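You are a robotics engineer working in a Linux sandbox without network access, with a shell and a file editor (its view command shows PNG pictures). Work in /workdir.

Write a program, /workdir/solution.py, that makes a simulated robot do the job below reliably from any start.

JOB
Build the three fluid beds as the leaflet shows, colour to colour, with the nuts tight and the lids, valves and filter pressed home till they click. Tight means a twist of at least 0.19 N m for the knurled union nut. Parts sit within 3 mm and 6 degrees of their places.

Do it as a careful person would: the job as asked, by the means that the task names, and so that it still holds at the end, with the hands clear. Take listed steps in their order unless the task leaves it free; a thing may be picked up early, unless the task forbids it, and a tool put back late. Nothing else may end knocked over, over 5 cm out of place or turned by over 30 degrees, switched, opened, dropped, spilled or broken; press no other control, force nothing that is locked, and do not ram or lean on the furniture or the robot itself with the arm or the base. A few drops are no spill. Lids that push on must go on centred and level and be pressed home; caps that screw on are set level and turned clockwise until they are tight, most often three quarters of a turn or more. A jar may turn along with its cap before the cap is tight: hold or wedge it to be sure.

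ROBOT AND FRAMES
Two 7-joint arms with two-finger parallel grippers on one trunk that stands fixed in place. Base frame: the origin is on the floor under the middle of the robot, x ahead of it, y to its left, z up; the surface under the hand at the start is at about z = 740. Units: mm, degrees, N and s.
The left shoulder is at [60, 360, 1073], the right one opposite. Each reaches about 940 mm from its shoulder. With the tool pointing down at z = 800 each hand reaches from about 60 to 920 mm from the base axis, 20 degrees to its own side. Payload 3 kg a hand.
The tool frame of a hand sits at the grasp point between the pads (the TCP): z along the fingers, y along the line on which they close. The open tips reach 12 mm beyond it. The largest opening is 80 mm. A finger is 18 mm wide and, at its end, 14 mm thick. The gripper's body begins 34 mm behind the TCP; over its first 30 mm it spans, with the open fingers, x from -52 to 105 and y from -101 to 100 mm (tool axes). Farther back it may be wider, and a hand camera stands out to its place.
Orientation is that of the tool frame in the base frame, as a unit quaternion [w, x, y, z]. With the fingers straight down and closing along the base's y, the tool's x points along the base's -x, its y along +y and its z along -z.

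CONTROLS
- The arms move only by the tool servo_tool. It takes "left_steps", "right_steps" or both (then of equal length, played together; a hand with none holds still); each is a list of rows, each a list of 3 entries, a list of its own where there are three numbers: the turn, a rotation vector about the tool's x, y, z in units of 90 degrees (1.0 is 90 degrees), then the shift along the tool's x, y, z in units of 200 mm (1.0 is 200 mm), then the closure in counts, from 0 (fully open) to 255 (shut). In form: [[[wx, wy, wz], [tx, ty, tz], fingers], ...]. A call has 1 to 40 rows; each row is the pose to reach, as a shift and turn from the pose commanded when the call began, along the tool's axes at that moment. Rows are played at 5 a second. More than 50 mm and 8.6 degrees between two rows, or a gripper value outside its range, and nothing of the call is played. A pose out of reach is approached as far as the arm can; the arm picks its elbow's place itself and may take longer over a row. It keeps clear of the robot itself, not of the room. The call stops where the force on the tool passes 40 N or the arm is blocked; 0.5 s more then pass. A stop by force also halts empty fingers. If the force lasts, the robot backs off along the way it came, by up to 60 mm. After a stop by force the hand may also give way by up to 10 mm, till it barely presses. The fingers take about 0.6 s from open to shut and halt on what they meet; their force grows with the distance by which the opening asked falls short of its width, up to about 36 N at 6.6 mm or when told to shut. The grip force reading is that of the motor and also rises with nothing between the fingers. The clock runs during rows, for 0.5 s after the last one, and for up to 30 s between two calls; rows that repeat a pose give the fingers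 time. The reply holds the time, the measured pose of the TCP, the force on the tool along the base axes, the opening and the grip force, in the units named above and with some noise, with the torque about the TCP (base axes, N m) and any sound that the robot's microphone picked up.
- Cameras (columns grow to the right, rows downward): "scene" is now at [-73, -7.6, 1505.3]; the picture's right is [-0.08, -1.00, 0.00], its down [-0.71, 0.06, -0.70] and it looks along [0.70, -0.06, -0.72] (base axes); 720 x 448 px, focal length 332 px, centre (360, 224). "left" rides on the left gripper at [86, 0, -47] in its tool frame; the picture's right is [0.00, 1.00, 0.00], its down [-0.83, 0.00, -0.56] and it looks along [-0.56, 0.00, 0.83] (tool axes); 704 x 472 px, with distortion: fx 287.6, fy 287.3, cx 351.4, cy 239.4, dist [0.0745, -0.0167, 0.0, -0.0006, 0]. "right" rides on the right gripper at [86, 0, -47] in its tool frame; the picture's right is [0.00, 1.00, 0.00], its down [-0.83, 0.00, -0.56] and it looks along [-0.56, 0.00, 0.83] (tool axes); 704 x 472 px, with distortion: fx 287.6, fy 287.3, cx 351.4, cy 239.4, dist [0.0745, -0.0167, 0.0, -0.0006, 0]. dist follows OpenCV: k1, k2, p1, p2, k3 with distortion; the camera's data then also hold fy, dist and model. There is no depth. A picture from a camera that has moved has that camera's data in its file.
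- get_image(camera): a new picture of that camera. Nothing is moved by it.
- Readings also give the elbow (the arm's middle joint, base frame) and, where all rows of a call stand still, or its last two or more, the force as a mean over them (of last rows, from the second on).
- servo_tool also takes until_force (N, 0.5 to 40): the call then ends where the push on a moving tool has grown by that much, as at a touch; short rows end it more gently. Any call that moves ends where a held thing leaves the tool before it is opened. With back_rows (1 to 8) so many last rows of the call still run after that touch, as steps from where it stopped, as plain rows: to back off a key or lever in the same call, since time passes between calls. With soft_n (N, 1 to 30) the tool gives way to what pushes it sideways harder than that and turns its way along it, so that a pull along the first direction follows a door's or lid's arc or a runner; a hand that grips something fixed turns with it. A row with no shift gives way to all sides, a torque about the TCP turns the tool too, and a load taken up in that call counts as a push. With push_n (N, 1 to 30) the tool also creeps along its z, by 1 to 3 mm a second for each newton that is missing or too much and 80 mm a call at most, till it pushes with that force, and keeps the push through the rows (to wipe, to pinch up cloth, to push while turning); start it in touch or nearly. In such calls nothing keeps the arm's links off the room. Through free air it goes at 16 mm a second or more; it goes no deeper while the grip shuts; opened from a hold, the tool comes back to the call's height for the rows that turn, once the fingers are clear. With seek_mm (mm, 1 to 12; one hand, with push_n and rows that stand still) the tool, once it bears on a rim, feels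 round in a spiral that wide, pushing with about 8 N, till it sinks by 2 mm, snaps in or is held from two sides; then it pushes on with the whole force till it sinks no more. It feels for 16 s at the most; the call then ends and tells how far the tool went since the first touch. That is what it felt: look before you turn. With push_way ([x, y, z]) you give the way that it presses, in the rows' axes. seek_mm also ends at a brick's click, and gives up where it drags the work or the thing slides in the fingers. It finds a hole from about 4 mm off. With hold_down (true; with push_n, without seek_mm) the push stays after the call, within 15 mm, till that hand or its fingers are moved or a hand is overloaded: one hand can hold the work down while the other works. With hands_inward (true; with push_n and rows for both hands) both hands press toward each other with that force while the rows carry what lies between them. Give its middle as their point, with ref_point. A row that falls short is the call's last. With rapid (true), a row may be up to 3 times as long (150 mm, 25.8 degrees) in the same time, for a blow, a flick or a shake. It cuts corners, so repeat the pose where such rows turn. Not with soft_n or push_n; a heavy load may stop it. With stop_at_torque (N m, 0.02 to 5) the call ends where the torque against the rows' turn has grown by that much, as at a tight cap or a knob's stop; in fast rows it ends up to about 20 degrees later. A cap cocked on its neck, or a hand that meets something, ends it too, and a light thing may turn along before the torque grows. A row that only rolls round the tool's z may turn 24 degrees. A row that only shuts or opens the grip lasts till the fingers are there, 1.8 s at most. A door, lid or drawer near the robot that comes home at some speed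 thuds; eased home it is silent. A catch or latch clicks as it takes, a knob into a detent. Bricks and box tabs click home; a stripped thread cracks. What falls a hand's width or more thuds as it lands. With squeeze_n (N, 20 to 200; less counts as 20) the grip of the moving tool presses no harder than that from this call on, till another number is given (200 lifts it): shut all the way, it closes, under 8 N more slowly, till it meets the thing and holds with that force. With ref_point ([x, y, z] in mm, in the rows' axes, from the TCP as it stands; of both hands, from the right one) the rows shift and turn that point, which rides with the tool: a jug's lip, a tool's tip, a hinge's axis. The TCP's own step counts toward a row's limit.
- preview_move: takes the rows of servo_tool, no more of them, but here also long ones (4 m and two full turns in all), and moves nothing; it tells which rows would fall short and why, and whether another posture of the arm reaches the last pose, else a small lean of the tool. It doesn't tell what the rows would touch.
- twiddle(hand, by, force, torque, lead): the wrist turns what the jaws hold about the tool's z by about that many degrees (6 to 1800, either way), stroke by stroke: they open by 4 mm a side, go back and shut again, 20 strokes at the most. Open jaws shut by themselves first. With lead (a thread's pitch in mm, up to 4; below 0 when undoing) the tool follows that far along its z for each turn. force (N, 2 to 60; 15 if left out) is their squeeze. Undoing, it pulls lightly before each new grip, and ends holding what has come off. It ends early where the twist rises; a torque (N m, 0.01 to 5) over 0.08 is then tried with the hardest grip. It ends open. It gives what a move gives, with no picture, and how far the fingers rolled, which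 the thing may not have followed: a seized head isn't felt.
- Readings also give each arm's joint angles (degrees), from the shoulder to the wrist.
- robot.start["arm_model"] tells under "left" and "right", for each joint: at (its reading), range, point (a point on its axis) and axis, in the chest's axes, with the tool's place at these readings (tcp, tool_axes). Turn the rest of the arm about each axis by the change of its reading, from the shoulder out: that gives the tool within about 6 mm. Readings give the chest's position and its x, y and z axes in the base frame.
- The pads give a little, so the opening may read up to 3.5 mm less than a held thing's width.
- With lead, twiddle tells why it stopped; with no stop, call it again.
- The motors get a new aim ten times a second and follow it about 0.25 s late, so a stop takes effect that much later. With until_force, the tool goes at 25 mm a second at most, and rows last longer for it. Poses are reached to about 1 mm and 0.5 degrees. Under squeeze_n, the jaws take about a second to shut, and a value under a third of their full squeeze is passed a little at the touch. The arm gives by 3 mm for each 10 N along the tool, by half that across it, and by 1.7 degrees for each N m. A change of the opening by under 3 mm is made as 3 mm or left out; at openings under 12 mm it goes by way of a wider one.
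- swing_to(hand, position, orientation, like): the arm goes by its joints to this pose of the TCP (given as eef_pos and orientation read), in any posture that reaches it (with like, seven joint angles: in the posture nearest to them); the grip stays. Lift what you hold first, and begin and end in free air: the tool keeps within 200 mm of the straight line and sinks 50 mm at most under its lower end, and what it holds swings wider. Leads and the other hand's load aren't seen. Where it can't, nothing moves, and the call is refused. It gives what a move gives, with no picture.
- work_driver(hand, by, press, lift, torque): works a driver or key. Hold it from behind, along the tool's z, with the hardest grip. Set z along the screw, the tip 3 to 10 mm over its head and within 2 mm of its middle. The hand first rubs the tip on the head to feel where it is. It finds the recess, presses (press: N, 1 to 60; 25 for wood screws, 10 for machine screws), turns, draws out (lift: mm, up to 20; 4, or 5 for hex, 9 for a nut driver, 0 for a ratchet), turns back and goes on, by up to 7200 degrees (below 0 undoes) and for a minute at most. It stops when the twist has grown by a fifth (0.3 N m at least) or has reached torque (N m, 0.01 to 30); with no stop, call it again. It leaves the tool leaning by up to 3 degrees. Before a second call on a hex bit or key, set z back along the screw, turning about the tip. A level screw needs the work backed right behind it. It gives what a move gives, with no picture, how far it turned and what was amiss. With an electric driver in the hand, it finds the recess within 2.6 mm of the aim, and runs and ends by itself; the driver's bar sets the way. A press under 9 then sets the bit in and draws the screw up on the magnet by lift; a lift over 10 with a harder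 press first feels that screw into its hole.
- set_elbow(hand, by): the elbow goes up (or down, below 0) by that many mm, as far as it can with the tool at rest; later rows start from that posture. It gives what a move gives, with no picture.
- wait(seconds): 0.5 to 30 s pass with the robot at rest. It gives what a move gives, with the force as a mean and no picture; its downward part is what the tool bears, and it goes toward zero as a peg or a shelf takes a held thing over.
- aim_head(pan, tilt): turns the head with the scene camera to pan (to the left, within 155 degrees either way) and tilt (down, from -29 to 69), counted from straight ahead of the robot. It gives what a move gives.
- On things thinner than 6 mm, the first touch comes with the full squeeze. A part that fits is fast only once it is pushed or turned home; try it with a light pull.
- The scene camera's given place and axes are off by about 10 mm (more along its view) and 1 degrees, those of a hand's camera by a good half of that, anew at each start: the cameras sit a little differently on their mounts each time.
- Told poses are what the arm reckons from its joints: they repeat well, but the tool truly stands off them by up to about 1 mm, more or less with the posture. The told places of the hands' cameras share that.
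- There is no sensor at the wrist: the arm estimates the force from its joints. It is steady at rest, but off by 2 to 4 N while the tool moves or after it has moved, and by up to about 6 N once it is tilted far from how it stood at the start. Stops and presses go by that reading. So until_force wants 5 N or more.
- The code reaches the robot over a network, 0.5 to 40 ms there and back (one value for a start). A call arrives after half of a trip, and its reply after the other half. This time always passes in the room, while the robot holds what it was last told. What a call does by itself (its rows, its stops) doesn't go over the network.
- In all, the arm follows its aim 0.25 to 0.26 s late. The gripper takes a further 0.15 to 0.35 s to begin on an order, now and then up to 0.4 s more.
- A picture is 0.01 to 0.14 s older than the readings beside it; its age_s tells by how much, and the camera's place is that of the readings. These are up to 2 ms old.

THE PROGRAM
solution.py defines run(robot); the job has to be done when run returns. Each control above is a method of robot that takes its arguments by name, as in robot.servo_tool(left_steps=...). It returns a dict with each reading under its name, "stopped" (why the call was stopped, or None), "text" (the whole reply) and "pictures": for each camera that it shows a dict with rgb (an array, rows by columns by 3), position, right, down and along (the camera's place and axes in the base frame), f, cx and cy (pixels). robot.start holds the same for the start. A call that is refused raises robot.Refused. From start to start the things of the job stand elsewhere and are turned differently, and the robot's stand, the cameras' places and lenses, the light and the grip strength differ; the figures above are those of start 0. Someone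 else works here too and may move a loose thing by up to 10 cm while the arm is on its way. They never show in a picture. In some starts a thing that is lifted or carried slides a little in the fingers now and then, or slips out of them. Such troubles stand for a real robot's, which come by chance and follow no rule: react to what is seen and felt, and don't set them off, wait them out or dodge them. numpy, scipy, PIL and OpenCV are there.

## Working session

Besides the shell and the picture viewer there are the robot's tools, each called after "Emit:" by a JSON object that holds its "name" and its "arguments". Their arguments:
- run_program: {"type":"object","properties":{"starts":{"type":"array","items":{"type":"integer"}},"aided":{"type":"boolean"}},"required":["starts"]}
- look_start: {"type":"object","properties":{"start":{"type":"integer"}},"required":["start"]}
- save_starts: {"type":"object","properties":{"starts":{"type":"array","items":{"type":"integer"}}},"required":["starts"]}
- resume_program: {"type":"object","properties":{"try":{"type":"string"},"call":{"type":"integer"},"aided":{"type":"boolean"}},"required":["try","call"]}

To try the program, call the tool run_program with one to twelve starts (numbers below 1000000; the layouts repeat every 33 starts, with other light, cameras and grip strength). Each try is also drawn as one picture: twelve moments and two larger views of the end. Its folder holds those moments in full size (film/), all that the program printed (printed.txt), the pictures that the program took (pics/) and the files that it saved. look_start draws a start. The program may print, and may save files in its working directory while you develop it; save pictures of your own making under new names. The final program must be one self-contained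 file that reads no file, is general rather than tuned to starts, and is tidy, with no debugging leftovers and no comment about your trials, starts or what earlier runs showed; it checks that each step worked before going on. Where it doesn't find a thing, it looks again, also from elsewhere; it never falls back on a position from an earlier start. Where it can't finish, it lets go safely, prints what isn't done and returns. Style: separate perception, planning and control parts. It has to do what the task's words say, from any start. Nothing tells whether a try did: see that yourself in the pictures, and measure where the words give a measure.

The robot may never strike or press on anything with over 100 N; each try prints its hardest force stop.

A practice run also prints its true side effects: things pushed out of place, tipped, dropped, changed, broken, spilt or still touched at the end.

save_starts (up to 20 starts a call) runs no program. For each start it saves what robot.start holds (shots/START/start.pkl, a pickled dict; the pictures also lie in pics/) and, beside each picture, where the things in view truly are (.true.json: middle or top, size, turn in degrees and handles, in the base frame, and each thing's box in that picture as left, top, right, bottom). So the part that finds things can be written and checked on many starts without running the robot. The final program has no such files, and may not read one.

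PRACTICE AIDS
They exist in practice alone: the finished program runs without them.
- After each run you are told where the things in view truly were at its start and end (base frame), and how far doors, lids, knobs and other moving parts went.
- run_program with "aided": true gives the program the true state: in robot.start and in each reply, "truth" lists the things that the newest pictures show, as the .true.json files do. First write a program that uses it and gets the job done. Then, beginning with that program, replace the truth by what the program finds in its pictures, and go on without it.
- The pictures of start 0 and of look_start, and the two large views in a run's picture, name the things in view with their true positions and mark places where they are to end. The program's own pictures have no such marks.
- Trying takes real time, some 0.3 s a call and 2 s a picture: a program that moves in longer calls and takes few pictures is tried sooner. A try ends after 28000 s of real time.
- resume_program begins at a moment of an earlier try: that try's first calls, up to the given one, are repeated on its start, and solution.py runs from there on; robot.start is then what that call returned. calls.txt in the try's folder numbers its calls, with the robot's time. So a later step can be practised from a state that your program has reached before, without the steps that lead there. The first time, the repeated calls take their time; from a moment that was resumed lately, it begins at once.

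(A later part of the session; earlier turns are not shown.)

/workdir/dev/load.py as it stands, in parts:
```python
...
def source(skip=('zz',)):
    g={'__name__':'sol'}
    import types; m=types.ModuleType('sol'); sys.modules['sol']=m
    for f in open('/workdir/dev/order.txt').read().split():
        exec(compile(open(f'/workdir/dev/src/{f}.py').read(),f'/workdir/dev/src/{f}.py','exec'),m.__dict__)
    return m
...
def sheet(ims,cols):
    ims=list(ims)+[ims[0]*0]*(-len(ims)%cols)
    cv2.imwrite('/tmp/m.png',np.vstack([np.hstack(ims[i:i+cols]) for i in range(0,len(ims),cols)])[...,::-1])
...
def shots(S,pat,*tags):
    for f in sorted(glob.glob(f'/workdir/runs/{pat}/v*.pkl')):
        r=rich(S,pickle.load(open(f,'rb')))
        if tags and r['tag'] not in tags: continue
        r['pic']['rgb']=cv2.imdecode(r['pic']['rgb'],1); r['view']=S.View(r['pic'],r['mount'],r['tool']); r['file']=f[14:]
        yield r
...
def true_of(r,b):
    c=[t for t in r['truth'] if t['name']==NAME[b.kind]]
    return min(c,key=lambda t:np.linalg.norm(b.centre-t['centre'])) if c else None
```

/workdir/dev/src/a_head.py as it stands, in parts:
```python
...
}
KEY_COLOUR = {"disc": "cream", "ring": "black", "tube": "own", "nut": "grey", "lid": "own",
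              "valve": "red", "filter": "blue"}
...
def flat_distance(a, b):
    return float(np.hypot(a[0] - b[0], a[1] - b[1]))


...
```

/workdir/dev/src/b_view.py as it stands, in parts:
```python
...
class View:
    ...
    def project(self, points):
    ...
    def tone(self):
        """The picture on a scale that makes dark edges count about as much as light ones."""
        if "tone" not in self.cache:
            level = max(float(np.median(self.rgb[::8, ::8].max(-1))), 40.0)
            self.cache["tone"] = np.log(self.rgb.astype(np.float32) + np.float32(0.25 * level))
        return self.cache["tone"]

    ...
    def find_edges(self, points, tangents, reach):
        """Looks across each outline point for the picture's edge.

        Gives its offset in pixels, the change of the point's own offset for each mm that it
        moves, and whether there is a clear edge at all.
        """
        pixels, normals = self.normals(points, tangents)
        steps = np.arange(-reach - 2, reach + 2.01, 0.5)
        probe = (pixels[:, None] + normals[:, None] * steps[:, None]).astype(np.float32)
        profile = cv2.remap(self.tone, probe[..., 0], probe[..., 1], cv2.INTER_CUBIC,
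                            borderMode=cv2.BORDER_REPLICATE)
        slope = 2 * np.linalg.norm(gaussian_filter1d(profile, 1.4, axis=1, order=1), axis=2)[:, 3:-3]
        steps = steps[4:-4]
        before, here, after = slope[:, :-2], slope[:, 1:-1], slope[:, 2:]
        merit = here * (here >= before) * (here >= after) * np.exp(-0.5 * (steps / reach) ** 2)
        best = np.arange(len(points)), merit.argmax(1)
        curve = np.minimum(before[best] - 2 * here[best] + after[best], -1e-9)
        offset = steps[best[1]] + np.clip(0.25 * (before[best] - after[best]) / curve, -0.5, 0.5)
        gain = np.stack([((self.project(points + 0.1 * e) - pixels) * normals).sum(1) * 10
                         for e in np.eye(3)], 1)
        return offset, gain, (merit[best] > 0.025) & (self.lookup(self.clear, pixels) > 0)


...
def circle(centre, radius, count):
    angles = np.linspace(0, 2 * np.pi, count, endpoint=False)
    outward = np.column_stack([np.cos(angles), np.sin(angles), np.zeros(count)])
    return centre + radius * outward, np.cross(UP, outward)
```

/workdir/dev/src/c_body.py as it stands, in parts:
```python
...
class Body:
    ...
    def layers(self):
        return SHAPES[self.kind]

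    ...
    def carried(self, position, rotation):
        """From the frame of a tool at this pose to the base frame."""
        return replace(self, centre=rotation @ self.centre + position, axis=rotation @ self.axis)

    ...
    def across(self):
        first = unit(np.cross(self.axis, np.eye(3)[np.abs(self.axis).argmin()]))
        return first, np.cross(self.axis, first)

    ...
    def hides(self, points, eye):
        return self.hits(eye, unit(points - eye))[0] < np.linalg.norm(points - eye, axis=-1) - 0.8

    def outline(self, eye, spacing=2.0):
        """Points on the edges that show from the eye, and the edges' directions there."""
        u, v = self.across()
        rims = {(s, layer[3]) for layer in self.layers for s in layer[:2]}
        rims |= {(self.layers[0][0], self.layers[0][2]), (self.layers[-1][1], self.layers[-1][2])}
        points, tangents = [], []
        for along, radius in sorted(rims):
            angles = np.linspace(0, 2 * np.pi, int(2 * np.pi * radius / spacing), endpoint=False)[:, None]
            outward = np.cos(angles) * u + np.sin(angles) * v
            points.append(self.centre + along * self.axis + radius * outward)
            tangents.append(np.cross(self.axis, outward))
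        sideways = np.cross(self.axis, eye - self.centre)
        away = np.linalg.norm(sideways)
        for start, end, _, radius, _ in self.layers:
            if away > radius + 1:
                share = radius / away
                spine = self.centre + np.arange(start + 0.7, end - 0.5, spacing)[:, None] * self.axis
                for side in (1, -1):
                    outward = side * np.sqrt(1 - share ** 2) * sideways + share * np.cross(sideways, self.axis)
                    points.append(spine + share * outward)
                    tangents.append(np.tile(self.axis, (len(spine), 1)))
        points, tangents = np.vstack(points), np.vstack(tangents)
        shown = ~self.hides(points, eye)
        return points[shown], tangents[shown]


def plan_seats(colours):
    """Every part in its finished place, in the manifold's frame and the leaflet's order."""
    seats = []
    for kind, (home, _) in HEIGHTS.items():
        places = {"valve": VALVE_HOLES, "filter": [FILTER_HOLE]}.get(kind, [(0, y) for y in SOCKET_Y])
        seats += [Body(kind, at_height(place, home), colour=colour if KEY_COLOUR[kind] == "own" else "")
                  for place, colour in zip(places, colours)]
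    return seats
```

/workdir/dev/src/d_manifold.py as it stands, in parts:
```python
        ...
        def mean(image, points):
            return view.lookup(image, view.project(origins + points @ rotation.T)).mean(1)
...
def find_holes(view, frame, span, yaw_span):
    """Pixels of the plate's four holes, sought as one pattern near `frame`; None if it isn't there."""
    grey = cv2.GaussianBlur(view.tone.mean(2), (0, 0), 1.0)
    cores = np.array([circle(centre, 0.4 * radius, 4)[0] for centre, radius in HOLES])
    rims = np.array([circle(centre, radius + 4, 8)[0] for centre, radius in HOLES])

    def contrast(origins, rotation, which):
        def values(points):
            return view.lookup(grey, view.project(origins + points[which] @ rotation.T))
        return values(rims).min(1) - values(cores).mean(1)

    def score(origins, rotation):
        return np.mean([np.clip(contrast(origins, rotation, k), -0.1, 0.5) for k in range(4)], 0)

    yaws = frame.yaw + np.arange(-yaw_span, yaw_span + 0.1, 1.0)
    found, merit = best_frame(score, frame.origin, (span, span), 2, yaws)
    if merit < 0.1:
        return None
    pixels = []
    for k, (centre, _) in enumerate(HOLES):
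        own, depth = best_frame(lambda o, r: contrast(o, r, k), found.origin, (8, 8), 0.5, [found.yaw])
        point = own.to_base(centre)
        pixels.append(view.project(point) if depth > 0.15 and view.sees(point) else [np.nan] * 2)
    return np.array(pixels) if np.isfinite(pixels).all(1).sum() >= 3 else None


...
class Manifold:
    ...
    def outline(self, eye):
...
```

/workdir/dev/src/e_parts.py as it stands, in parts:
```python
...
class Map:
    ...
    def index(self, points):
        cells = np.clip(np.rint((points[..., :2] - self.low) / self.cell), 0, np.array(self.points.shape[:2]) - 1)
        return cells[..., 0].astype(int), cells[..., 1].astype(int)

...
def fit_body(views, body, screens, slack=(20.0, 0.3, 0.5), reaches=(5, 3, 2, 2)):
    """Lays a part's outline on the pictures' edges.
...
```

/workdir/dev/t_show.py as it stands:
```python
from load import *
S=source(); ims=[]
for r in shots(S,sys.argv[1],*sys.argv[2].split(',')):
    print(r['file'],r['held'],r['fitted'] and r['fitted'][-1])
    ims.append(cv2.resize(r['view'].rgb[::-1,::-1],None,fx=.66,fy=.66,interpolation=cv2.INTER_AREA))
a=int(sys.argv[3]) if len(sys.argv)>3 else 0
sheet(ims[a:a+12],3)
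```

View /tmp/m.png

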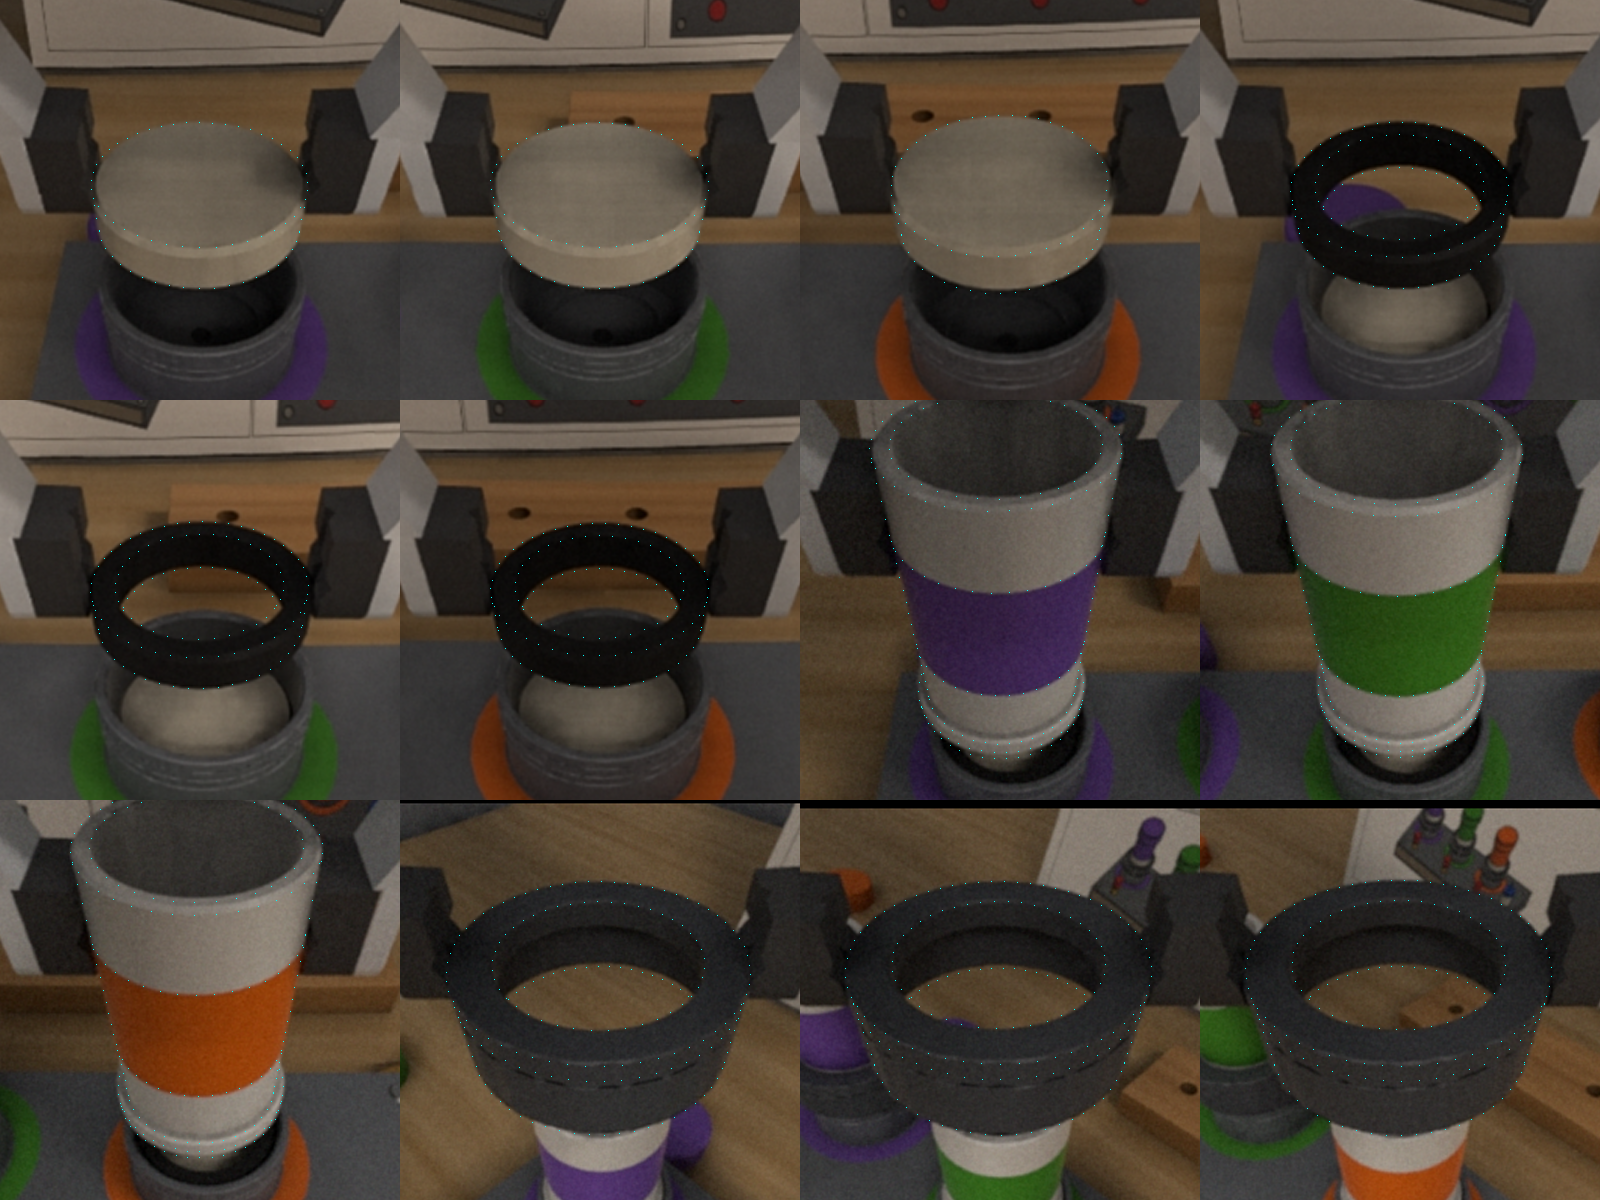

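```bash
cd /workdir/dev; python - <<'EOF'
import re
p='src/b_view.py'; s=open(p).read()
old=s[s.index("        profile = cv2.remap(self.tone"):s.index("        steps = steps[4:-4]")]
new='''        profile = cv2.remap(self.tone, probe[..., 0], probe[..., 1], cv2.INTER_CUBIC,
                            borderMode=cv2.BORDER_REPLICATE)
        profile /= profile.mean(1, keepdims=True)
        slope = 2 * np.linalg.norm(gaussian_filter1d(profile, 1.4, axis=1, order=1), axis=2)[:, 3:-3]
'''
s=s.replace(old,new)
s=s.replace('''        """The picture on a scale that makes dark edges count about as much as light ones."""''','''        """The picture with its blacks raised, so that ratios in it aren't ruled by grain."""''')
s=s.replace("np.log(self.rgb.astype(np.float32) + np.float32(0.25 * level))","self.rgb.astype(np.float32) + np.float32(0.25 * level)")
open(p,'w').write(s)
p='src/d_manifold.py'; s=open(p).read()
s=s.replace("cv2.GaussianBlur(view.tone.mean(2), (0, 0), 1.0)","cv2.GaussianBlur(np.log(view.tone).mean(2), (0, 0), 1.0)")
open(p,'w').write(s)
EOF
cat > t_resid.py <<'EOF'
from load import *
S=source(); ims=[]
for r in shots(S,sys.argv[1],'line_up'):
    v=r['view']; p,R,w=r['tool']; b=r['held'].carried(p,R)
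    b.centre=b.centre+R@[0,.8,0]
    at=b.centre; half=b.radius*1.25 if b.kind not in('tube','valve','filter') else 42 if b.kind=='tube' else 30; out=520
    c=v.project(at); rr=half*288/np.linalg.norm(at-v.place)*1.1; k=out/2/rr
    A=np.array([[k,0,out/2-k*c[0]],[0,k,out/2-k*c[1]]]); im=cv2.warpAffine(v.rgb,A,(out,out),flags=cv2.INTER_CUBIC)
    im=(255*(im/255.)**.6).astype(np.uint8)
    for q in v.project(b.outline(v.place,2)[0])@A[:,:2].T+A[:,2]: cv2.circle(im,(int(round(q[0])),int(round(q[1]))),1,(0,255,255),-1)
    ims.append(im[::-1,::-1]); print(true_of(r,b))
sheet([ims[int(i)] for i in sys.argv[2].split(',')],3)
EOF
python t_held.py '01[45]_start6'; rm -f /tmp/m.png; python t_resid.py '01[45]_start6' 0,3,4,7,9,10 | cut -c1-200
```

```text
014_start6/v0074.pkl disc         d [-1.73  0.88 -0.18] ax [-1.87 -0.11  0.04] share 0.91 (array([0.94]), 0.9115523465703971) w 43.2
014_start6/v0098.pkl disc         d [-2.32  0.87  0.08] ax [-1.74  0.05  0.03] share 0.90 (array([0.96]), 0.9025270758122743) w 43.2
014_start6/v0122.pkl disc         d [-5.49  0.97  2.89] ax [2.83 1.67 0.08] share 0.66 (array([0.91]), 0.9329896907216495) w 43.2
014_start6/v0147.pkl ring         d [-4.62  1.05  1.54] ax [0.08 0.48 0.  ] share 0.75 (array([0.72]), 0.896640826873385) w 44.1
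014_start6/v0169.pkl ring         d [-6.46  0.84  2.93] ax [1.57 0.75 0.02] share 0.76 (array([0.72]), 0.917098445595855) w 44.1
014_start6/v0195.pkl ring         d [-4.67  0.73  1.91] ax [-0.36 -0.02 -0.  ] share 0.68 (array([0.7]), 0.9030612244897959) w 44.1
015_start6/v0222.pkl purple tube  d [ 1.26  0.96 -0.05] ax [0.5  0.12 0.  ] share 0.64 (array([0.75]), 0.8893203883495145) w 39.9
015_start6/v0246.pkl green tube   d [1.2  0.88 0.01] ax [ 0.48 -0.13  0.  ] share 0.62 (array([0.77]), 0.8837209302325582) w 39.9
015_start6/v0271.pkl orange tube  d [ 1.26  0.91 -0.32] ax [0.85 0.03 0.  ] share 0.65 (array([0.82]), 0.8832684824902723) w 39.6
015_start6/v0292.pkl nut          d [ 0.75  0.6  -0.36] ax [ 0.77 -0.11  0.  ] share 0.65 (array([0.95]), 0.9163822525597269) w 57.9
015_start6/v0316.pkl nut          d [-0.49  0.52 -0.38] ax [ 0.55 -0.4   0.  ] share 0.66 (array([0.81]), 0.9183673469387755) w 57.9
015_start6/v0344.pkl nut          d [-0.71  0.87 -0.01] ax [ 0.93 -0.13  0.01] share 0.65 (array([0.75]), 0.9246575342465754) w 58.5
{'name': 'porous disc', 'centre': [627.0, 131.0, 813.0], 'size': [45.0, 45.0, 10.0], 'yaw': -77.0, 'tilt': 0, 'foot_top_z': [808.0, 818.0]}
{'name': 'porous disc', 'centre': [627.0, 36.0, 813.0], 'size': [45.0, 45.0, 10.0], 'yaw': -167.0, 'tilt': 0, 'foot_top_z': [808.0, 818.0]}
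{'name': 'porous disc', 'centre': [627.0, -58.0, 813.0], 'size': [45.0, 45.0, 10.0], 'yaw': -123.0, 'tilt': 0, 'foot_top_z': [808.0, 819.0]}
{'name': 'sealing ring', 'centre': [627.0, 131.0, 813.0], 'size': [45.0, 45.0, 8.0], 'yaw': 40.0, 'tilt': 0, 'foot_top_z': [809.0, 817.0]}
{'name': 'sealing ring', 'centre': [627.0, 36.0, 813.0], 'size': [45.0, 45.0, 8.0], 'yaw': 27.0, 'tilt': 0, 'foot_top_z': [809.0, 817.0]}
{'name': 'sealing ring', 'centre': [628.0, -59.0, 812.0], 'size': [45.0, 45.0, 8.0], 'yaw': 47.0, 'tilt': 0, 'foot_top_z': [808.0, 816.0]}
{'name': 'powder tube', 'centre': [626.0, 133.0, 839.0], 'size': [45.0, 45.0, 62.0], 'yaw': -47.0, 'tilt': 0, 'foot_top_z': [808.0, 870.0]}
{'name': 'powder tube', 'centre': [626.0, 36.0, 838.0], 'size': [45.0, 45.0, 62.0], 'yaw': 160.0, 'tilt': 0, 'foot_top_z': [807.0, 869.0]}
{'name': 'powder tube', 'centre': [626.0, -59.0, 839.0], 'size': [45.0, 45.0, 62.0], 'yaw': -59.0, 'tilt': 0, 'foot_top_z': [808.0, 870.0]}
{'name': 'knurled union nut', 'centre': [626.0, 130.0, 877.0], 'size': [59.0, 59.0, 19.0], 'yaw': 32.0, 'tilt': 0, 'foot_top_z': [868.0, 887.0]}
{'name': 'knurled union nut', 'centre': [626.0, 36.0, 877.0], 'size': [59.0, 59.0, 19.0], 'yaw': 168.0, 'tilt': 0, 'foot_top_z': [868.0, 887.0]}
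{'name': 'knurled union nut', 'centre': [626.0, -60.0, 877.0], 'size': [59.0, 59.0, 19.0], 'yaw': -108.0, 'tilt': 1, 'foot_top_z': [867.0, 886.0]}
```

View /tmp/m.png

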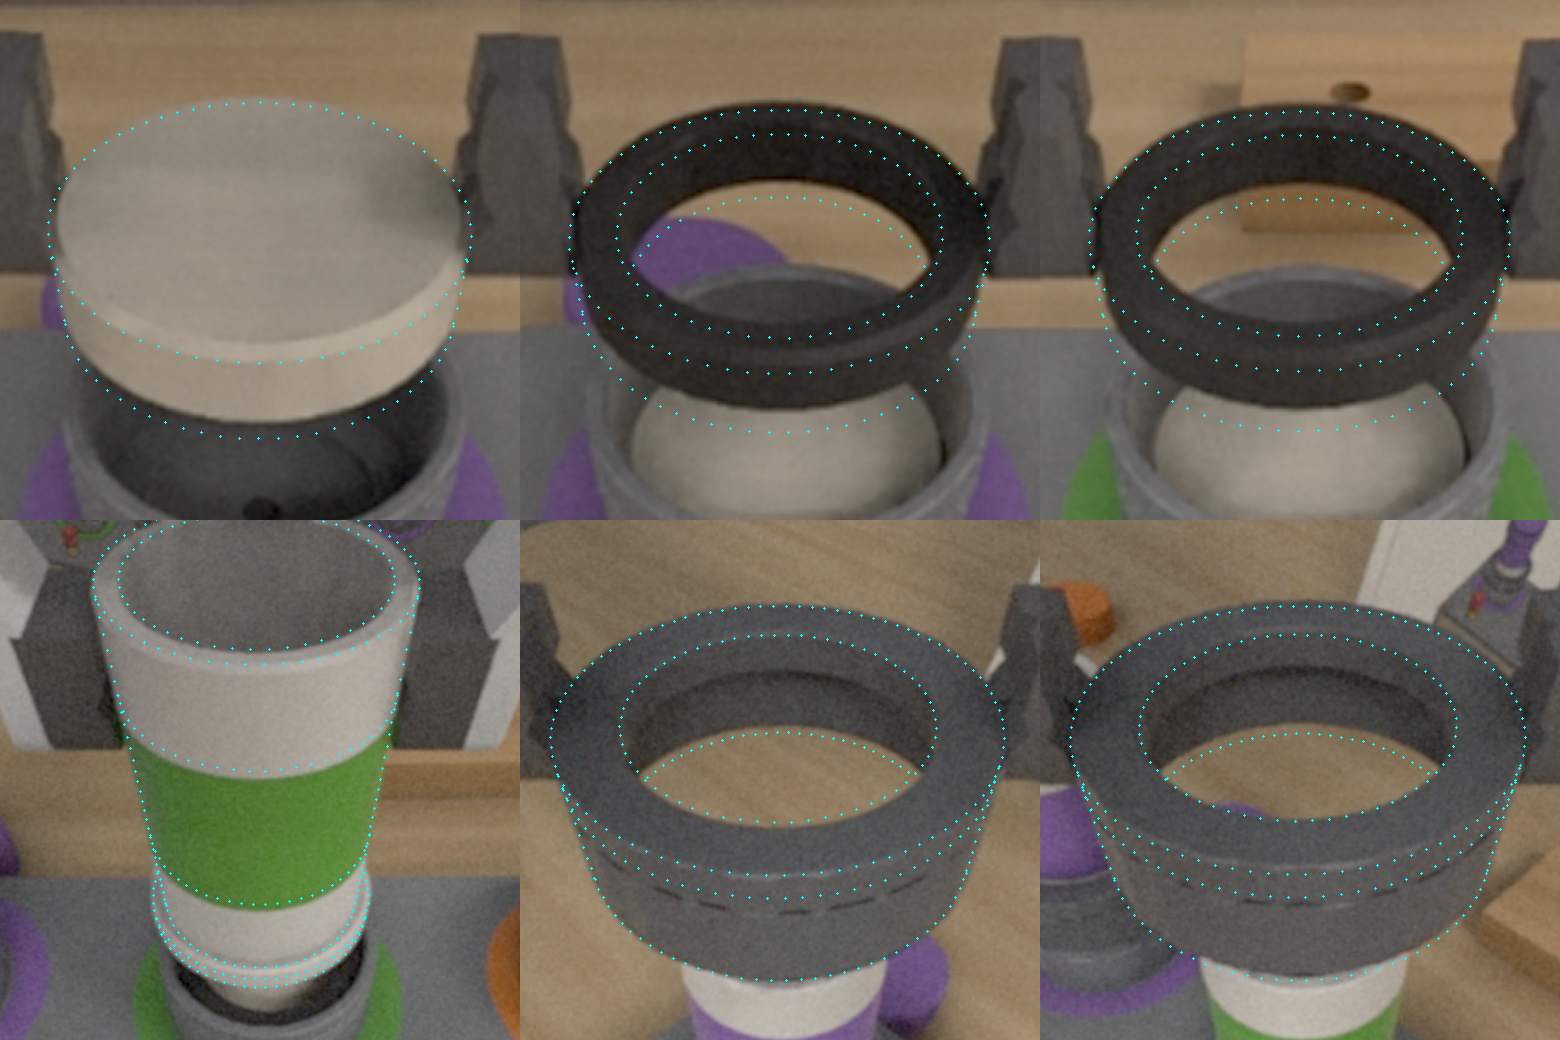

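```bash
cd /workdir/dev; python - <<'EOF'
p='src/c_body.py'; s=open(p).read()
old=s[s.index("        rims = {(s, layer[3])"):s.index("        points, tangents = [], []")]
new='''        bevel, first, last = BEVELS.get(self.kind, 0.0), self.layers[0], self.layers[-1]
        low, high = first[0] + bevel, last[1] - bevel
        rims = {(low, first[2]), (low, first[3] - bevel), (high, last[2]), (high, last[3] - bevel)}
        rims |= {(below[1], layer[3]) for below, above in zip(self.layers, self.layers[1:])
                 if below[3:] != above[3:] for layer in (below, above)}
'''
s=s.replace(old,new); open(p,'w').write(s)
p='src/a_head.py'; s=open(p).read()
s=s.replace('KEY_COLOUR = {','BEVELS = {"disc": 0.5, "ring": 0.5}\nKEY_COLOUR = {'); open(p,'w').write(s)
EOF
cat > t_dims.py <<'EOF'
from load import *
S=source()
R=list(shots(S,sys.argv[1],'line_up','take'))
kind=sys.argv[2]
def ev():
    out=[]
    for r in R:
        v=r['view']; p,Q,w=r['tool']
        if r['tag']=='line_up':
            b=r['held'].carried(p,Q)
        else:
            b=min(r['loose'],key=lambda b:S.flat_distance(b.centre,p))
            if np.linalg.norm(b.centre-v.place)>160: continue
        if b.kind!=kind: continue
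        f,sh=S.fit_body([v],b,[],(1,1,1),(8,6,4))
        f,sh=S.fit_body([v],f,[],(10,10,10),(4,3,2,2))
        out.append(np.r_[Q.T@(f.centre-b.centre),np.degrees(Q.T@(f.axis-b.axis))[0],sh,r['tag']=='take'])
    return np.array(sorted(out,key=lambda o:o[-1]))
for code in sys.argv[3:]:
    exec(code,S.__dict__); o=ev(); print(code); print(o if len(o)<9 else np.array([[np.median(o[o[:,-1]==k],0),o[o[:,-1]==k].std(0)] for k in (0,1)]).reshape(4,-1))
EOF
python t_dims.py '01[45]_start6' disc "BEVELS['disc']=0" "BEVELS['disc']=.4" "BEVELS['disc']=.6" ; python t_dims.py '01[45]_start6' ring "BEVELS['ring']=.4" "BEVELS['ring']=.6" "SHAPES['ring']=[(-4,4,17.0,22.3,'black')]" "SHAPES['ring']=[(-4,4,16.5,22.3,'black')]"
```

```text
BEVELS['disc']=0
[[-1.72  0.88 -0.19 -1.87  0.89  0.  ]
 [-1.51  0.64 -0.52 -2.11  0.91  0.  ]
 [-1.39  0.3  -0.69 -1.92  0.93  0.  ]
 [-2.74 -0.21  2.55  1.66  0.76  1.  ]
 [ 0.08 -0.03  0.27  0.26  0.82  1.  ]
 [-0.15  0.1   0.25  0.56  0.82  1.  ]]
BEVELS['disc']=.4
[[ 1.28 -0.9  -3.92  3.15  0.6   0.  ]
 [ 0.88 -1.3  -3.82  3.31  0.66  0.  ]
 [-3.6   0.8   1.23  3.04  0.82  0.  ]
 [-1.13 -0.28  0.04  0.72  0.86  1.  ]
 [ 1.45 -0.03 -1.74  0.52  0.86  1.  ]
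 [ 1.83  0.12 -2.37  0.21  0.83  1.  ]]
BEVELS['disc']=.6
[[ 0.    0.    0.    0.    0.    0.  ]
 [ 0.    0.    0.    0.    0.    0.  ]
 [ 0.    0.    0.    0.    0.    0.  ]
 [-1.13  0.05  3.42 -3.44  0.92  1.  ]
 [ 0.02  0.05  3.13 -4.69  0.96  1.  ]
 [-0.28  0.23  2.78 -3.43  0.92  1.  ]]
BEVELS['ring']=.4
[[-2.36  0.98 -0.22 -0.74  0.76  0.  ]
 [-1.99  0.63 -0.29 -0.44  0.78  0.  ]
 [-2.32  0.68  0.28 -0.53  0.77  0.  ]
 [ 0.15  0.26 -1.96 -1.2   0.81  1.  ]
 [-0.68 -0.47 -1.35 -0.59  0.83  1.  ]
 [-0.79 -0.17 -0.93 -0.75  0.86  1.  ]]
BEVELS['ring']=.6
[[-0.48  0.24 -1.16 -0.52  0.7   0.  ]
 [-1.28  0.74 -0.5  -0.    0.75  0.  ]
 [ 0.82  1.72 -1.83 -1.48  0.85  0.  ]
 [ 4.56  0.31 -4.47  5.65  0.76  1.  ]
 [ 4.04 -0.3  -4.29  5.66  0.75  1.  ]
 [-1.53 -0.19 -0.28 -1.22  0.82  1.  ]]
SHAPES['ring']=[(-4,4,17.0,22.3,'black')]
[[ 1.22  0.11 -2.57 -0.47  0.75  0.  ]
 [ 2.02  1.29 -3.32 -1.56  0.82  0.  ]
 [ 0.46  1.14 -1.7  -0.7   0.86  0.  ]
 [ 1.56  0.09 -3.49 -0.19  0.8   1.  ]
 [ 4.84 -0.19 -5.33  5.97  0.7   1.  ]
 [ 0.8  -0.24 -2.79 -0.29  0.75  1.  ]]
SHAPES['ring']=[(-4,4,16.5,22.3,'black')]
[[ 1.36  0.85 -3.29 -1.52  0.76  0.  ]
 [ 2.27  0.84 -3.73 -1.29  0.92  0.  ]
 [ 2.26  1.01 -3.31 -1.29  0.84  0.  ]
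 [ 3.58  0.22 -5.97  0.28  0.82  1.  ]
 [ 2.89 -0.31 -5.57  0.66  0.88  1.  ]
 [ 3.6  -0.08 -6.19  0.29  0.85  1.  ]]
```

```bash
cd /workdir/dev; python - <<'EOF'
p='src/c_body.py'; s=open(p).read()
old=s[s.index("    def outline(self, eye"):s.index("def plan_seats")]
new='''    def outline(self, eye, spacing=2.0):
        """Points on the edges that show from the eye, and the edges' directions there."""
        u, v = self.across()
        bevel, first, last = BEVELS.get(self.kind, 0.0), self.layers[0], self.layers[-1]
        rims = {(first[0], first[2], 0), (first[0], first[3], bevel), (last[1], last[2], 0), (last[1], last[3], bevel)}
        rims |= {(below[1], layer[3], 0) for below, above in zip(self.layers, self.layers[1:])
                 if below[3:] != above[3:] for layer in (below, above)}
        points, tangents, insets = [], [], []
        for along, radius, inset in sorted(rims):
            angles = np.linspace(0, 2 * np.pi, int(2 * np.pi * radius / spacing), endpoint=False)[:, None]
            outward = np.cos(angles) * u + np.sin(angles) * v
            points.append(self.centre + along * self.axis + radius * outward)
            tangents.append(np.cross(self.axis, outward))
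            insets.append(inset * (outward + np.sign(along) * self.axis))
        sideways = np.cross(self.axis, eye - self.centre)
        away = np.linalg.norm(sideways)
        for start, end, _, radius, _ in self.layers:
            if away > radius + 1:
                share = radius / away
                spine = self.centre + np.arange(start + 0.7, end - 0.5, spacing)[:, None] * self.axis
                for side in (1, -1):
                    outward = side * np.sqrt(1 - share ** 2) * sideways + share * np.cross(sideways, self.axis)
                    points.append(spine + share * outward)
                    tangents.append(np.tile(self.axis, (len(spine), 1)))
                    insets.append(np.zeros_like(spine))
        points, tangents, insets = np.vstack(points), np.vstack(tangents), np.vstack(insets)
        shown = ~self.hides(points, eye)
        return (points - insets)[shown], tangents[shown]


'''
s=s.replace(old,new); open(p,'w').write(s)
EOF
python t_dims.py '01[45]_start6' disc "BEVELS['disc']=.3" "BEVELS['disc']=.45" "BEVELS['disc']=.6" ; python t_dims.py '01[45]_start6' ring "BEVELS['ring']=.45" "BEVELS['ring']=.6" "SHAPES['ring']=[(-4,4,17.0,22.3,'black')]" "SHAPES['ring']=[(-4,4,16.5,22.3,'black')]"
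```

```text
BEVELS['disc']=.3
[[ 0.6   0.89 -2.01 -2.16  0.84  0.  ]
 [ 0.76  0.65 -2.3  -2.4   0.87  0.  ]
 [-1.93  0.46  0.31  2.15  0.67  0.  ]
 [-1.76 -0.28  0.82  0.77  0.83  1.  ]
 [ 0.27 -0.07 -0.33  1.19  0.8   1.  ]
 [ 0.48  0.09 -0.84  1.13  0.75  1.  ]]
BEVELS['disc']=.45
[[ 1.75  0.89 -2.93 -2.35  0.82  0.  ]
 [ 0.61  0.68 -2.01 -1.08  0.68  0.  ]
 [-0.56  0.32 -0.75  1.85  0.75  0.  ]
 [-0.98 -0.27 -0.19  0.73  0.83  1.  ]
 [-0.42 -0.38  0.05  1.8   0.84  1.  ]
 [ 0.75  0.06 -1.36  1.42  0.78  1.  ]]
BEVELS['disc']=.6
[[-0.42  0.84 -0.68  2.09  0.76  0.  ]
 [-0.21  0.67 -0.98  1.74  0.81  0.  ]
 [ 0.32  0.29 -1.48  1.75  0.82  0.  ]
 [-0.25 -0.22 -1.    1.36  0.83  1.  ]
 [ 0.17 -0.46 -0.84  1.48  0.84  1.  ]
 [ 1.37  0.05 -2.23  1.41  0.83  1.  ]]
BEVELS['ring']=.45
[[-1.19  0.71 -0.97  0.32  0.74  0.  ]
 [-1.5   0.6  -0.7   0.58  0.72  0.  ]
 [-2.5   0.63  0.35  0.52  0.75  0.  ]
 [ 0.37  0.31 -2.14 -0.55  0.78  1.  ]
 [-0.41 -0.34 -1.62 -0.09  0.82  1.  ]
 [-0.5  -0.04 -1.24 -0.21  0.81  1.  ]]
BEVELS['ring']=.6
[[-0.33  0.73 -1.57  0.38  0.77  0.  ]
 [-0.42  0.67 -1.49  0.38  0.7   0.  ]
 [-1.45  0.62 -0.38  0.5   0.77  0.  ]
 [ 1.33  0.35 -3.3  -0.7   0.77  1.  ]
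 [ 0.5  -0.28 -2.61  0.27  0.86  1.  ]
 [ 0.26 -0.09 -2.1  -0.16  0.81  1.  ]]
SHAPES['ring']=[(-4,4,17.0,22.3,'black')]
[[ 0.69  0.67 -2.26  0.92  0.84  0.  ]
 [-0.54  0.8  -1.32  1.52  0.7   0.  ]
 [-0.86  0.62 -0.75  1.2   0.82  0.  ]
 [ 2.02  0.29 -3.98  0.36  0.88  1.  ]
 [ 1.49 -0.31 -3.73  0.59  0.91  1.  ]
 [ 1.26 -0.02 -3.23  0.67  0.89  1.  ]]
SHAPES['ring']=[(-4,4,16.5,22.3,'black')]
[[-0.62  0.64 -1.15  2.03  0.75  0.  ]
 [-0.42  0.67 -1.23  2.13  0.69  0.  ]
 [-1.21  0.63 -0.34  1.98  0.7   0.  ]
 [ 2.22  0.31 -4.01  1.01  0.77  1.  ]
 [ 1.77 -0.31 -3.89  0.93  0.79  1.  ]
 [ 1.31 -0.   -3.4   2.43  0.82  1.  ]]
```

```bash
cd /workdir/dev; python t_dims.py '01[45]_start6' tube "BEVELS['tube']=0" "SHAPES['tube']=[(-31, -27.5, 17, 22.4, 'white'), (-27.5, -9, 17, 20, 'white'),(-9, 17.5, 17, 20.1, 'own'), (17.5, 31, 17, 20, 'white')]" "BEVELS['tube']=.2" ; python t_dims.py '01[45]_start6' nut "BEVELS['nut']=0" "BEVELS['nut']=.2;SHAPES['nut']=[(-9.5, 6, 26.3, 29.5, 'grey'), (6, 9.5, 20.7, 29.5, 'grey')]"; rm -f /tmp/m.png; python t_show.py '01[45]_start6' check
```

```text
BEVELS['tube']=0
[[ 1.4   0.93 -0.09  0.22  0.65  0.  ]
 [ 1.21  0.88  0.    0.47  0.62  0.  ]
 [ 1.22  0.9  -0.31  0.88  0.66  0.  ]
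 [ 0.04 -0.01  0.23  0.47  0.79  1.  ]
 [ 0.13  0.11  0.15  0.44  0.79  1.  ]
 [ 0.5   0.04  0.14  0.34  0.78  1.  ]]
SHAPES['tube']=[(-31, -27.5, 17, 22.4, 'white'), (-27.5, -9, 17, 20, 'white'),(-9, 17.5, 17, 20.1, 'own'), (17.5, 31, 17, 20, 'white')]
[[ 0.72  0.91  0.17  0.53  0.75  0.  ]
 [ 0.82  0.89  0.18  0.48  0.69  0.  ]
 [ 1.18  0.95 -0.26  0.68  0.72  0.  ]
 [-0.2   0.    0.58  0.25  0.85  1.  ]
 [-0.11  0.06  0.49  0.23  0.82  1.  ]
 [ 0.2   0.01  0.48  0.25  0.81  1.  ]]
BEVELS['tube']=.2
[[ 1.08  0.97 -0.17  0.63  0.75  0.  ]
 [ 1.15  0.94 -0.17  0.59  0.76  0.  ]
 [ 1.53  0.97 -0.63  0.78  0.73  0.  ]
 [-0.01 -0.01  0.12  0.49  0.87  1.  ]
 [ 0.08  0.06  0.08  0.39  0.84  1.  ]
 [ 0.37  0.02  0.1   0.42  0.83  1.  ]]
BEVELS['nut']=0
[[ 0.68  0.55 -0.32  0.81  0.66  0.  ]
 [-0.65  0.58 -0.26  0.78  0.66  0.  ]
 [-0.68  0.86 -0.02  0.96  0.68  0.  ]
 [ 0.19  0.19 -0.31  0.63  0.73  1.  ]
 [ 0.01  0.07 -0.04  1.27  0.83  1.  ]
 [-0.17  0.08 -0.06  1.07  0.83  1.  ]]
BEVELS['nut']=.2;SHAPES['nut']=[(-9.5, 6, 26.3, 29.5, 'grey'), (6, 9.5, 20.7, 29.5, 'grey')]
[[ 0.75  0.59 -0.51  1.17  0.73  0.  ]
 [-0.46  0.56 -0.51  0.89  0.67  0.  ]
 [-0.6   0.92 -0.22  1.44  0.7   0.  ]
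 [ 0.04  0.23 -0.38  1.14  0.82  1.  ]
 [ 0.07  0.01 -0.22  1.48  0.87  1.  ]
 [-0.11  0.17 -0.3   1.39  0.89  1.  ]]
014_start6/v0083.pkl None disc
014_start6/v0107.pkl None disc
014_start6/v0133.pkl None disc
014_start6/v0154.pkl None ring
014_start6/v0179.pkl None ring
014_start6/v0206.pkl None ring
015_start6/v0233.pkl None purple tube
015_start6/v0257.pkl None green tube
015_start6/v0279.pkl None orange tube
015_start6/v0303.pkl None nut
015_start6/v0327.pkl None nut
015_start6/v0355.pkl None nut
```

View /tmp/m.png

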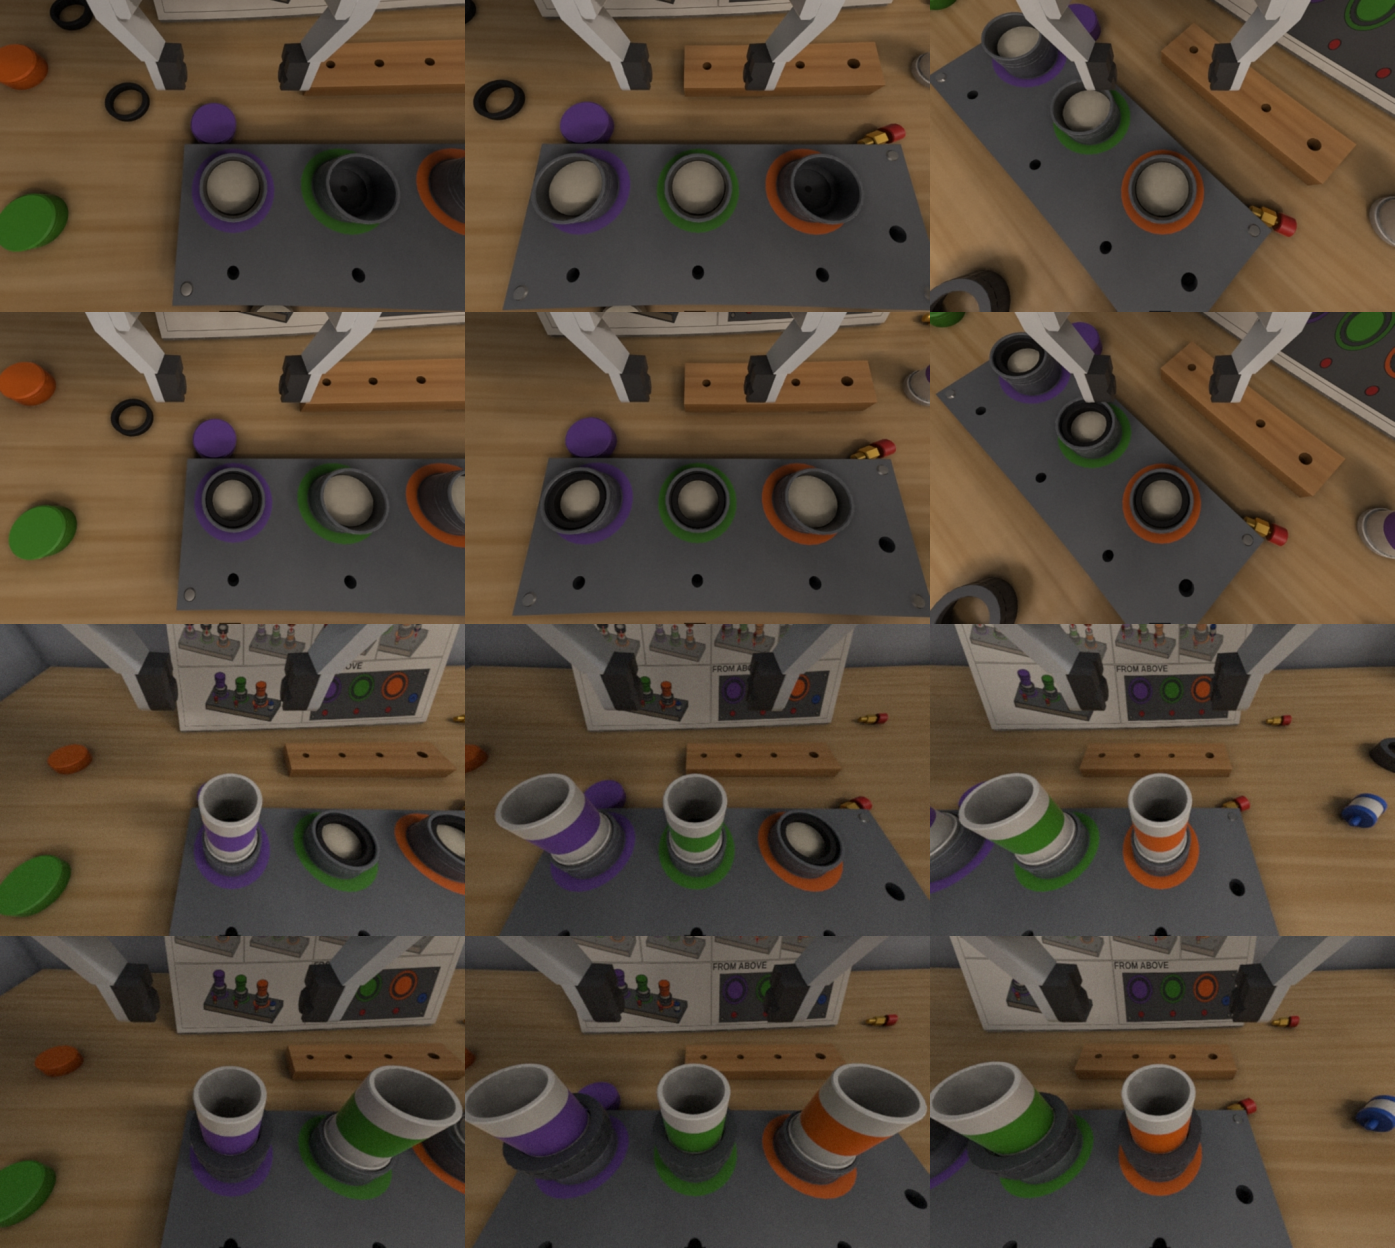

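```bash
cd /workdir; grep "stop_at" runs/015_start6/log.txt | head -42 | cut -c1-150 | awk '{$3="";$4="";$5="";$6="";$7="";print}' | sed 's/q \[.*\]//' ; echo; tail -45 runs/010_start2/printed.txt | cut -c1-170; tail -3 runs/010_start2/calls.txt | cut -c1-600
```

```text
361 540      [608.3 143.6 796.3] F [-2.5 -5.3 1.6] Mz -0.03 w 54.6 
363 548      [609.2 143. 796.3] F [-4.4 -4. 1.7] Mz -0.11 w 54.9 
365 554      [608.7 143.4 796.9] F [-2.8 -6.4 0.9] Mz 0.1 w 54.9 
367 561      [609. 143.5 797.2] F [-5.9 -9.1 2.3] Mz -0.14 w 54.9 
369 568      [607.5 144.4 797.2] F [-10.7 -9.2 4.7] Mz -0.3 w 54.3 
371 576      [609.6 142.9 796.4] F [-8.5 -8.3 0.8] Mz -0.21 w 55.2 
373 584      [609.4 143.6 797.4] F [ -5.6 -12.6 3.5] Mz -0.22 w 54.9 
375 591      [605.2 146.9 796.4] F [-14.1 -7.8 2.4] Mz -0.32 w 51.3 
377 599      [612.7 140.7 797.2] F [ -6.9 -13.4 2.8] Mz -0.06 w 56.7 
379 607      [608.6 144.7 797.3] F [ -8.3 -13.3 3.7] Mz -0.26 w 54.9 
381 613      [609.8 143.1 797. ] F [ -9.4 -13.1 4.3] Mz -0.14 w 55.2 
383 621      [604.7 147.4 796. ] F [-13.2 -10.1 2.7] Mz -0.49 w 50.7 
385 628      [612.6 140.9 796.9] F [ -7.8 -14.2 3.8] Mz 0.09 w 57.3 
387 636      [604.7 147.4 797.1] F [-15.3 -9.2 2.5] Mz -0.41 w 50.7 
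389 643      [612.9 140.4 797.1] F [ -7.1 -14.6 5.9] Mz -0.12 w 57.3 
391 650      [604.6 147.4 796.3] F [-13.5 -10.7 2.6] Mz -0.53 w 50.7 
393 657      [613.3 139.9 797.4] F [ -7.9 -16.5 3.9] Mz -0.16 w 57.0 
395 666      [598. 153.8 796.6] F [-11.4 -0.7 1.6] Mz -0.36 w 37.8  STOP stopped in row 8 (
397 673      [611.3 141.5 796.4] F [-5.2 -2.9 3.4] Mz 0.03 w 56.1 
399 680      [606.8 145.3 796.2] F [ 2.1 -8.1 0.9] Mz -0.02 w 53.7 
401 688      [607.1 144.7 796.7] F [-6.1 -7.8 -0.6] Mz -0.19 w 54.0 
403 696      [609.8 142.7 797.4] F [ -4.6 -11.3 1.5] Mz -0.05 w 55.2 
405 703      [605.1 146.7 796.8] F [-14.6 -10.2 0.9] Mz -0.42 w 51.3 
407 711      [612.8 140. 797.2] F [ -6.8 -12.4 4. ] Mz -0.18 w 57.3 
409 718      [608.5 144.5 796.3] F [ -9.3 -11.9 0.9] Mz -0.43 w 54.9 
411 726      [609.3 143.7 797. ] F [ -7.5 -13.8 3. ] Mz -0.23 w 54.9 
413 734      [608.7 144.4 796.9] F [ -7.1 -13. 2.6] Mz -0.16 w 54.9 
415 741      [608.9 144.2 796.9] F [ -7.4 -13.9 0.4] Mz -0.18 w 54.9 
417 748      [608.9 143.9 797. ] F [ -5.3 -13. 0.9] Mz -0.16 w 54.9 
419 756      [608.7 143.9 796.8] F [ -5.6 -12.4 0.4] Mz -0.46 w 54.9 
421 764      [609.4 143.8 797.1] F [ -8.4 -14.4 0.8] Mz -0.09 w 54.9 
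423 771      [608.8 144.2 796.1] F [ -7.4 -15. 2.2] Mz -0.16 w 54.9 
425 779      [608.5 144.3 797.1] F [ -7.5 -11.3 1.8] Mz -0.54 w 54.6 
427 786      [609.1 143.6 796.9] F [ -6.2 -14.5 1.2] Mz -0.24 w 54.9 
429 793      [608.4 144.6 796.8] F [ -8.1 -14.2 2.8] Mz -0.24 w 54.9 
431 801      [609. 143.7 797.6] F [ -6.9 -12.1 2.2] Mz -0.32 w 54.9 
433 808      [608.9 144.1 796.4] F [ -8.2 -14.5 2.2] Mz -0.2 w 54.9 
435 815      [608.6 144.6 796.9] F [ -9.9 -13.8 2.9] Mz -0.39 w 54.6 
437 822      [608.6 144.5 796.9] F [-10.8 -15. 1.9] Mz -0.24 w 54.9 
439 830      [609.1 144. 797. ] F [ -8.2 -13.6 1.2] Mz -0.59 w 54.9 
441 838      [609.1 143.8 796.9] F [ -8.5 -16. 3.1] Mz -0.09 w 54.9 
443 845      [608.7 144.2 797. ] F [ -7.4 -14.3 0.6] Mz -0.21 w 54.9 

[ 75.75  55.15 -41.24 129.66  17.09 -28.32  41.11]
[ 89.42  40.18 -50.59 141.13  23.91 -23.43  30.67]
swung [569.7  86.  892.4] F [-1.   1.7 -0.7] M [-0.35 -0.17 -0.31] w 52.3 0.0  stops so far: 1, the hardest at 40 N
[89.3, 39.9, -50.0, 140.8, 26.0, -23.0, 28.6]
in [608.8  85.7 801.5] F [-1.7 -0.6  0.2] M [-0.28 -0.25  0.1 ] w 70.1 0.1  stops so far: 1, the hardest at 40 N
[73.7, 53.8, -38.1, 129.1, 22.4, -28.5, 34.8]
     nut [627.0, 85.0, 797.0] 144.0 0 [788.0, 807.0]
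0.11 11 [608.5  86.6 800.9] F [-0.8  1.  -2.4] M [-0.1  -0.44  0.05] w 56.2 39.7  stops so far: 1, the hardest at 40 N
     nut [627.0, 85.0, 797.0] 134.0 0 [788.0, 807.0]
0.18 0.09 -0.03 -0.1 -0.04 -0.07 0.29 0.07 0.16 0.01 121 [609.1  86.7 800.1] F [ 0.2  3.2 -1.3] M [-0.31 -0.36 -0.11] w 56.6 39.4  stops so far: 1, the hardest at 40 N
     nut [627.0, 85.0, 796.0] 22.0 0 [787.0, 806.0]
0.11 0.05 -0.01 0.11 0.13 0.0 0.17 0.21 0.09 0.04 231 [608.8  86.6 797.9] F [0.  2.3 0.4] M [-0.15 -0.21  0.03] w 56.4 39.1  stops so far: 1, the hardest at 40 N
     nut [627.0, 85.0, 795.0] -90.0 0 [786.0, 805.0]
0.04 0.14 0.21 0.2 0.13 0.07 0.08 -0.11 0.17 0.22 341 [608.8  86.6 796.3] F [-2.8  2.7  0.2] M [-0.04 -0.38  0.16] w 56.4 39.5  stops so far: 1, the hardest at 40 N
     nut [627.0, 85.0, 794.0] 158.0 0 [785.0, 804.0]
0.02 0.11 0.02 0.19 0.17 0.22 0.1 -0.15 0.0 -0.02 451 [608.5  86.4 794.8] F [-1.6  1.8 -0.9] M [-0.19 -0.36 -0.06] w 56.2 38.8  stops so far: 1, the hardest at 40 N
     nut [627.0, 85.0, 793.0] 46.0 0 [784.0, 803.0]
-0.04 0.13 0.08 0.13 0.0 -0.05 0.35 0.01 0.33 0.1 561 [609.   86.5 793.6] F [ 0.7  3.9 -0.6] M [-0.22 -0.2   0.03] w 56.4 39.0  stops so far: 1, the hardest at 40 N
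     nut [627.0, 85.0, 793.0] -66.0 0 [783.0, 802.0]
0.16 -0.17 0.23 -0.01 0.32 0.55 0.46 -0.1 649 [608.5  83.2 792.1] F [-2.2  2.2 -2.1] M [-0.36 -0.44 -0.01] w 56.9 39.7 stopped in row 2 (left hand): the torque grew by th
     nut [627.0, 85.0, 792.0] -139.0 0 [782.0, 801.0]
[84.0, 61.8, -48.9, 128.6, 12.6, -21.3, 57.3]
425 574.9 s servo_tool
426 576.2 s servo_tool
427 576.2 s get_image
```

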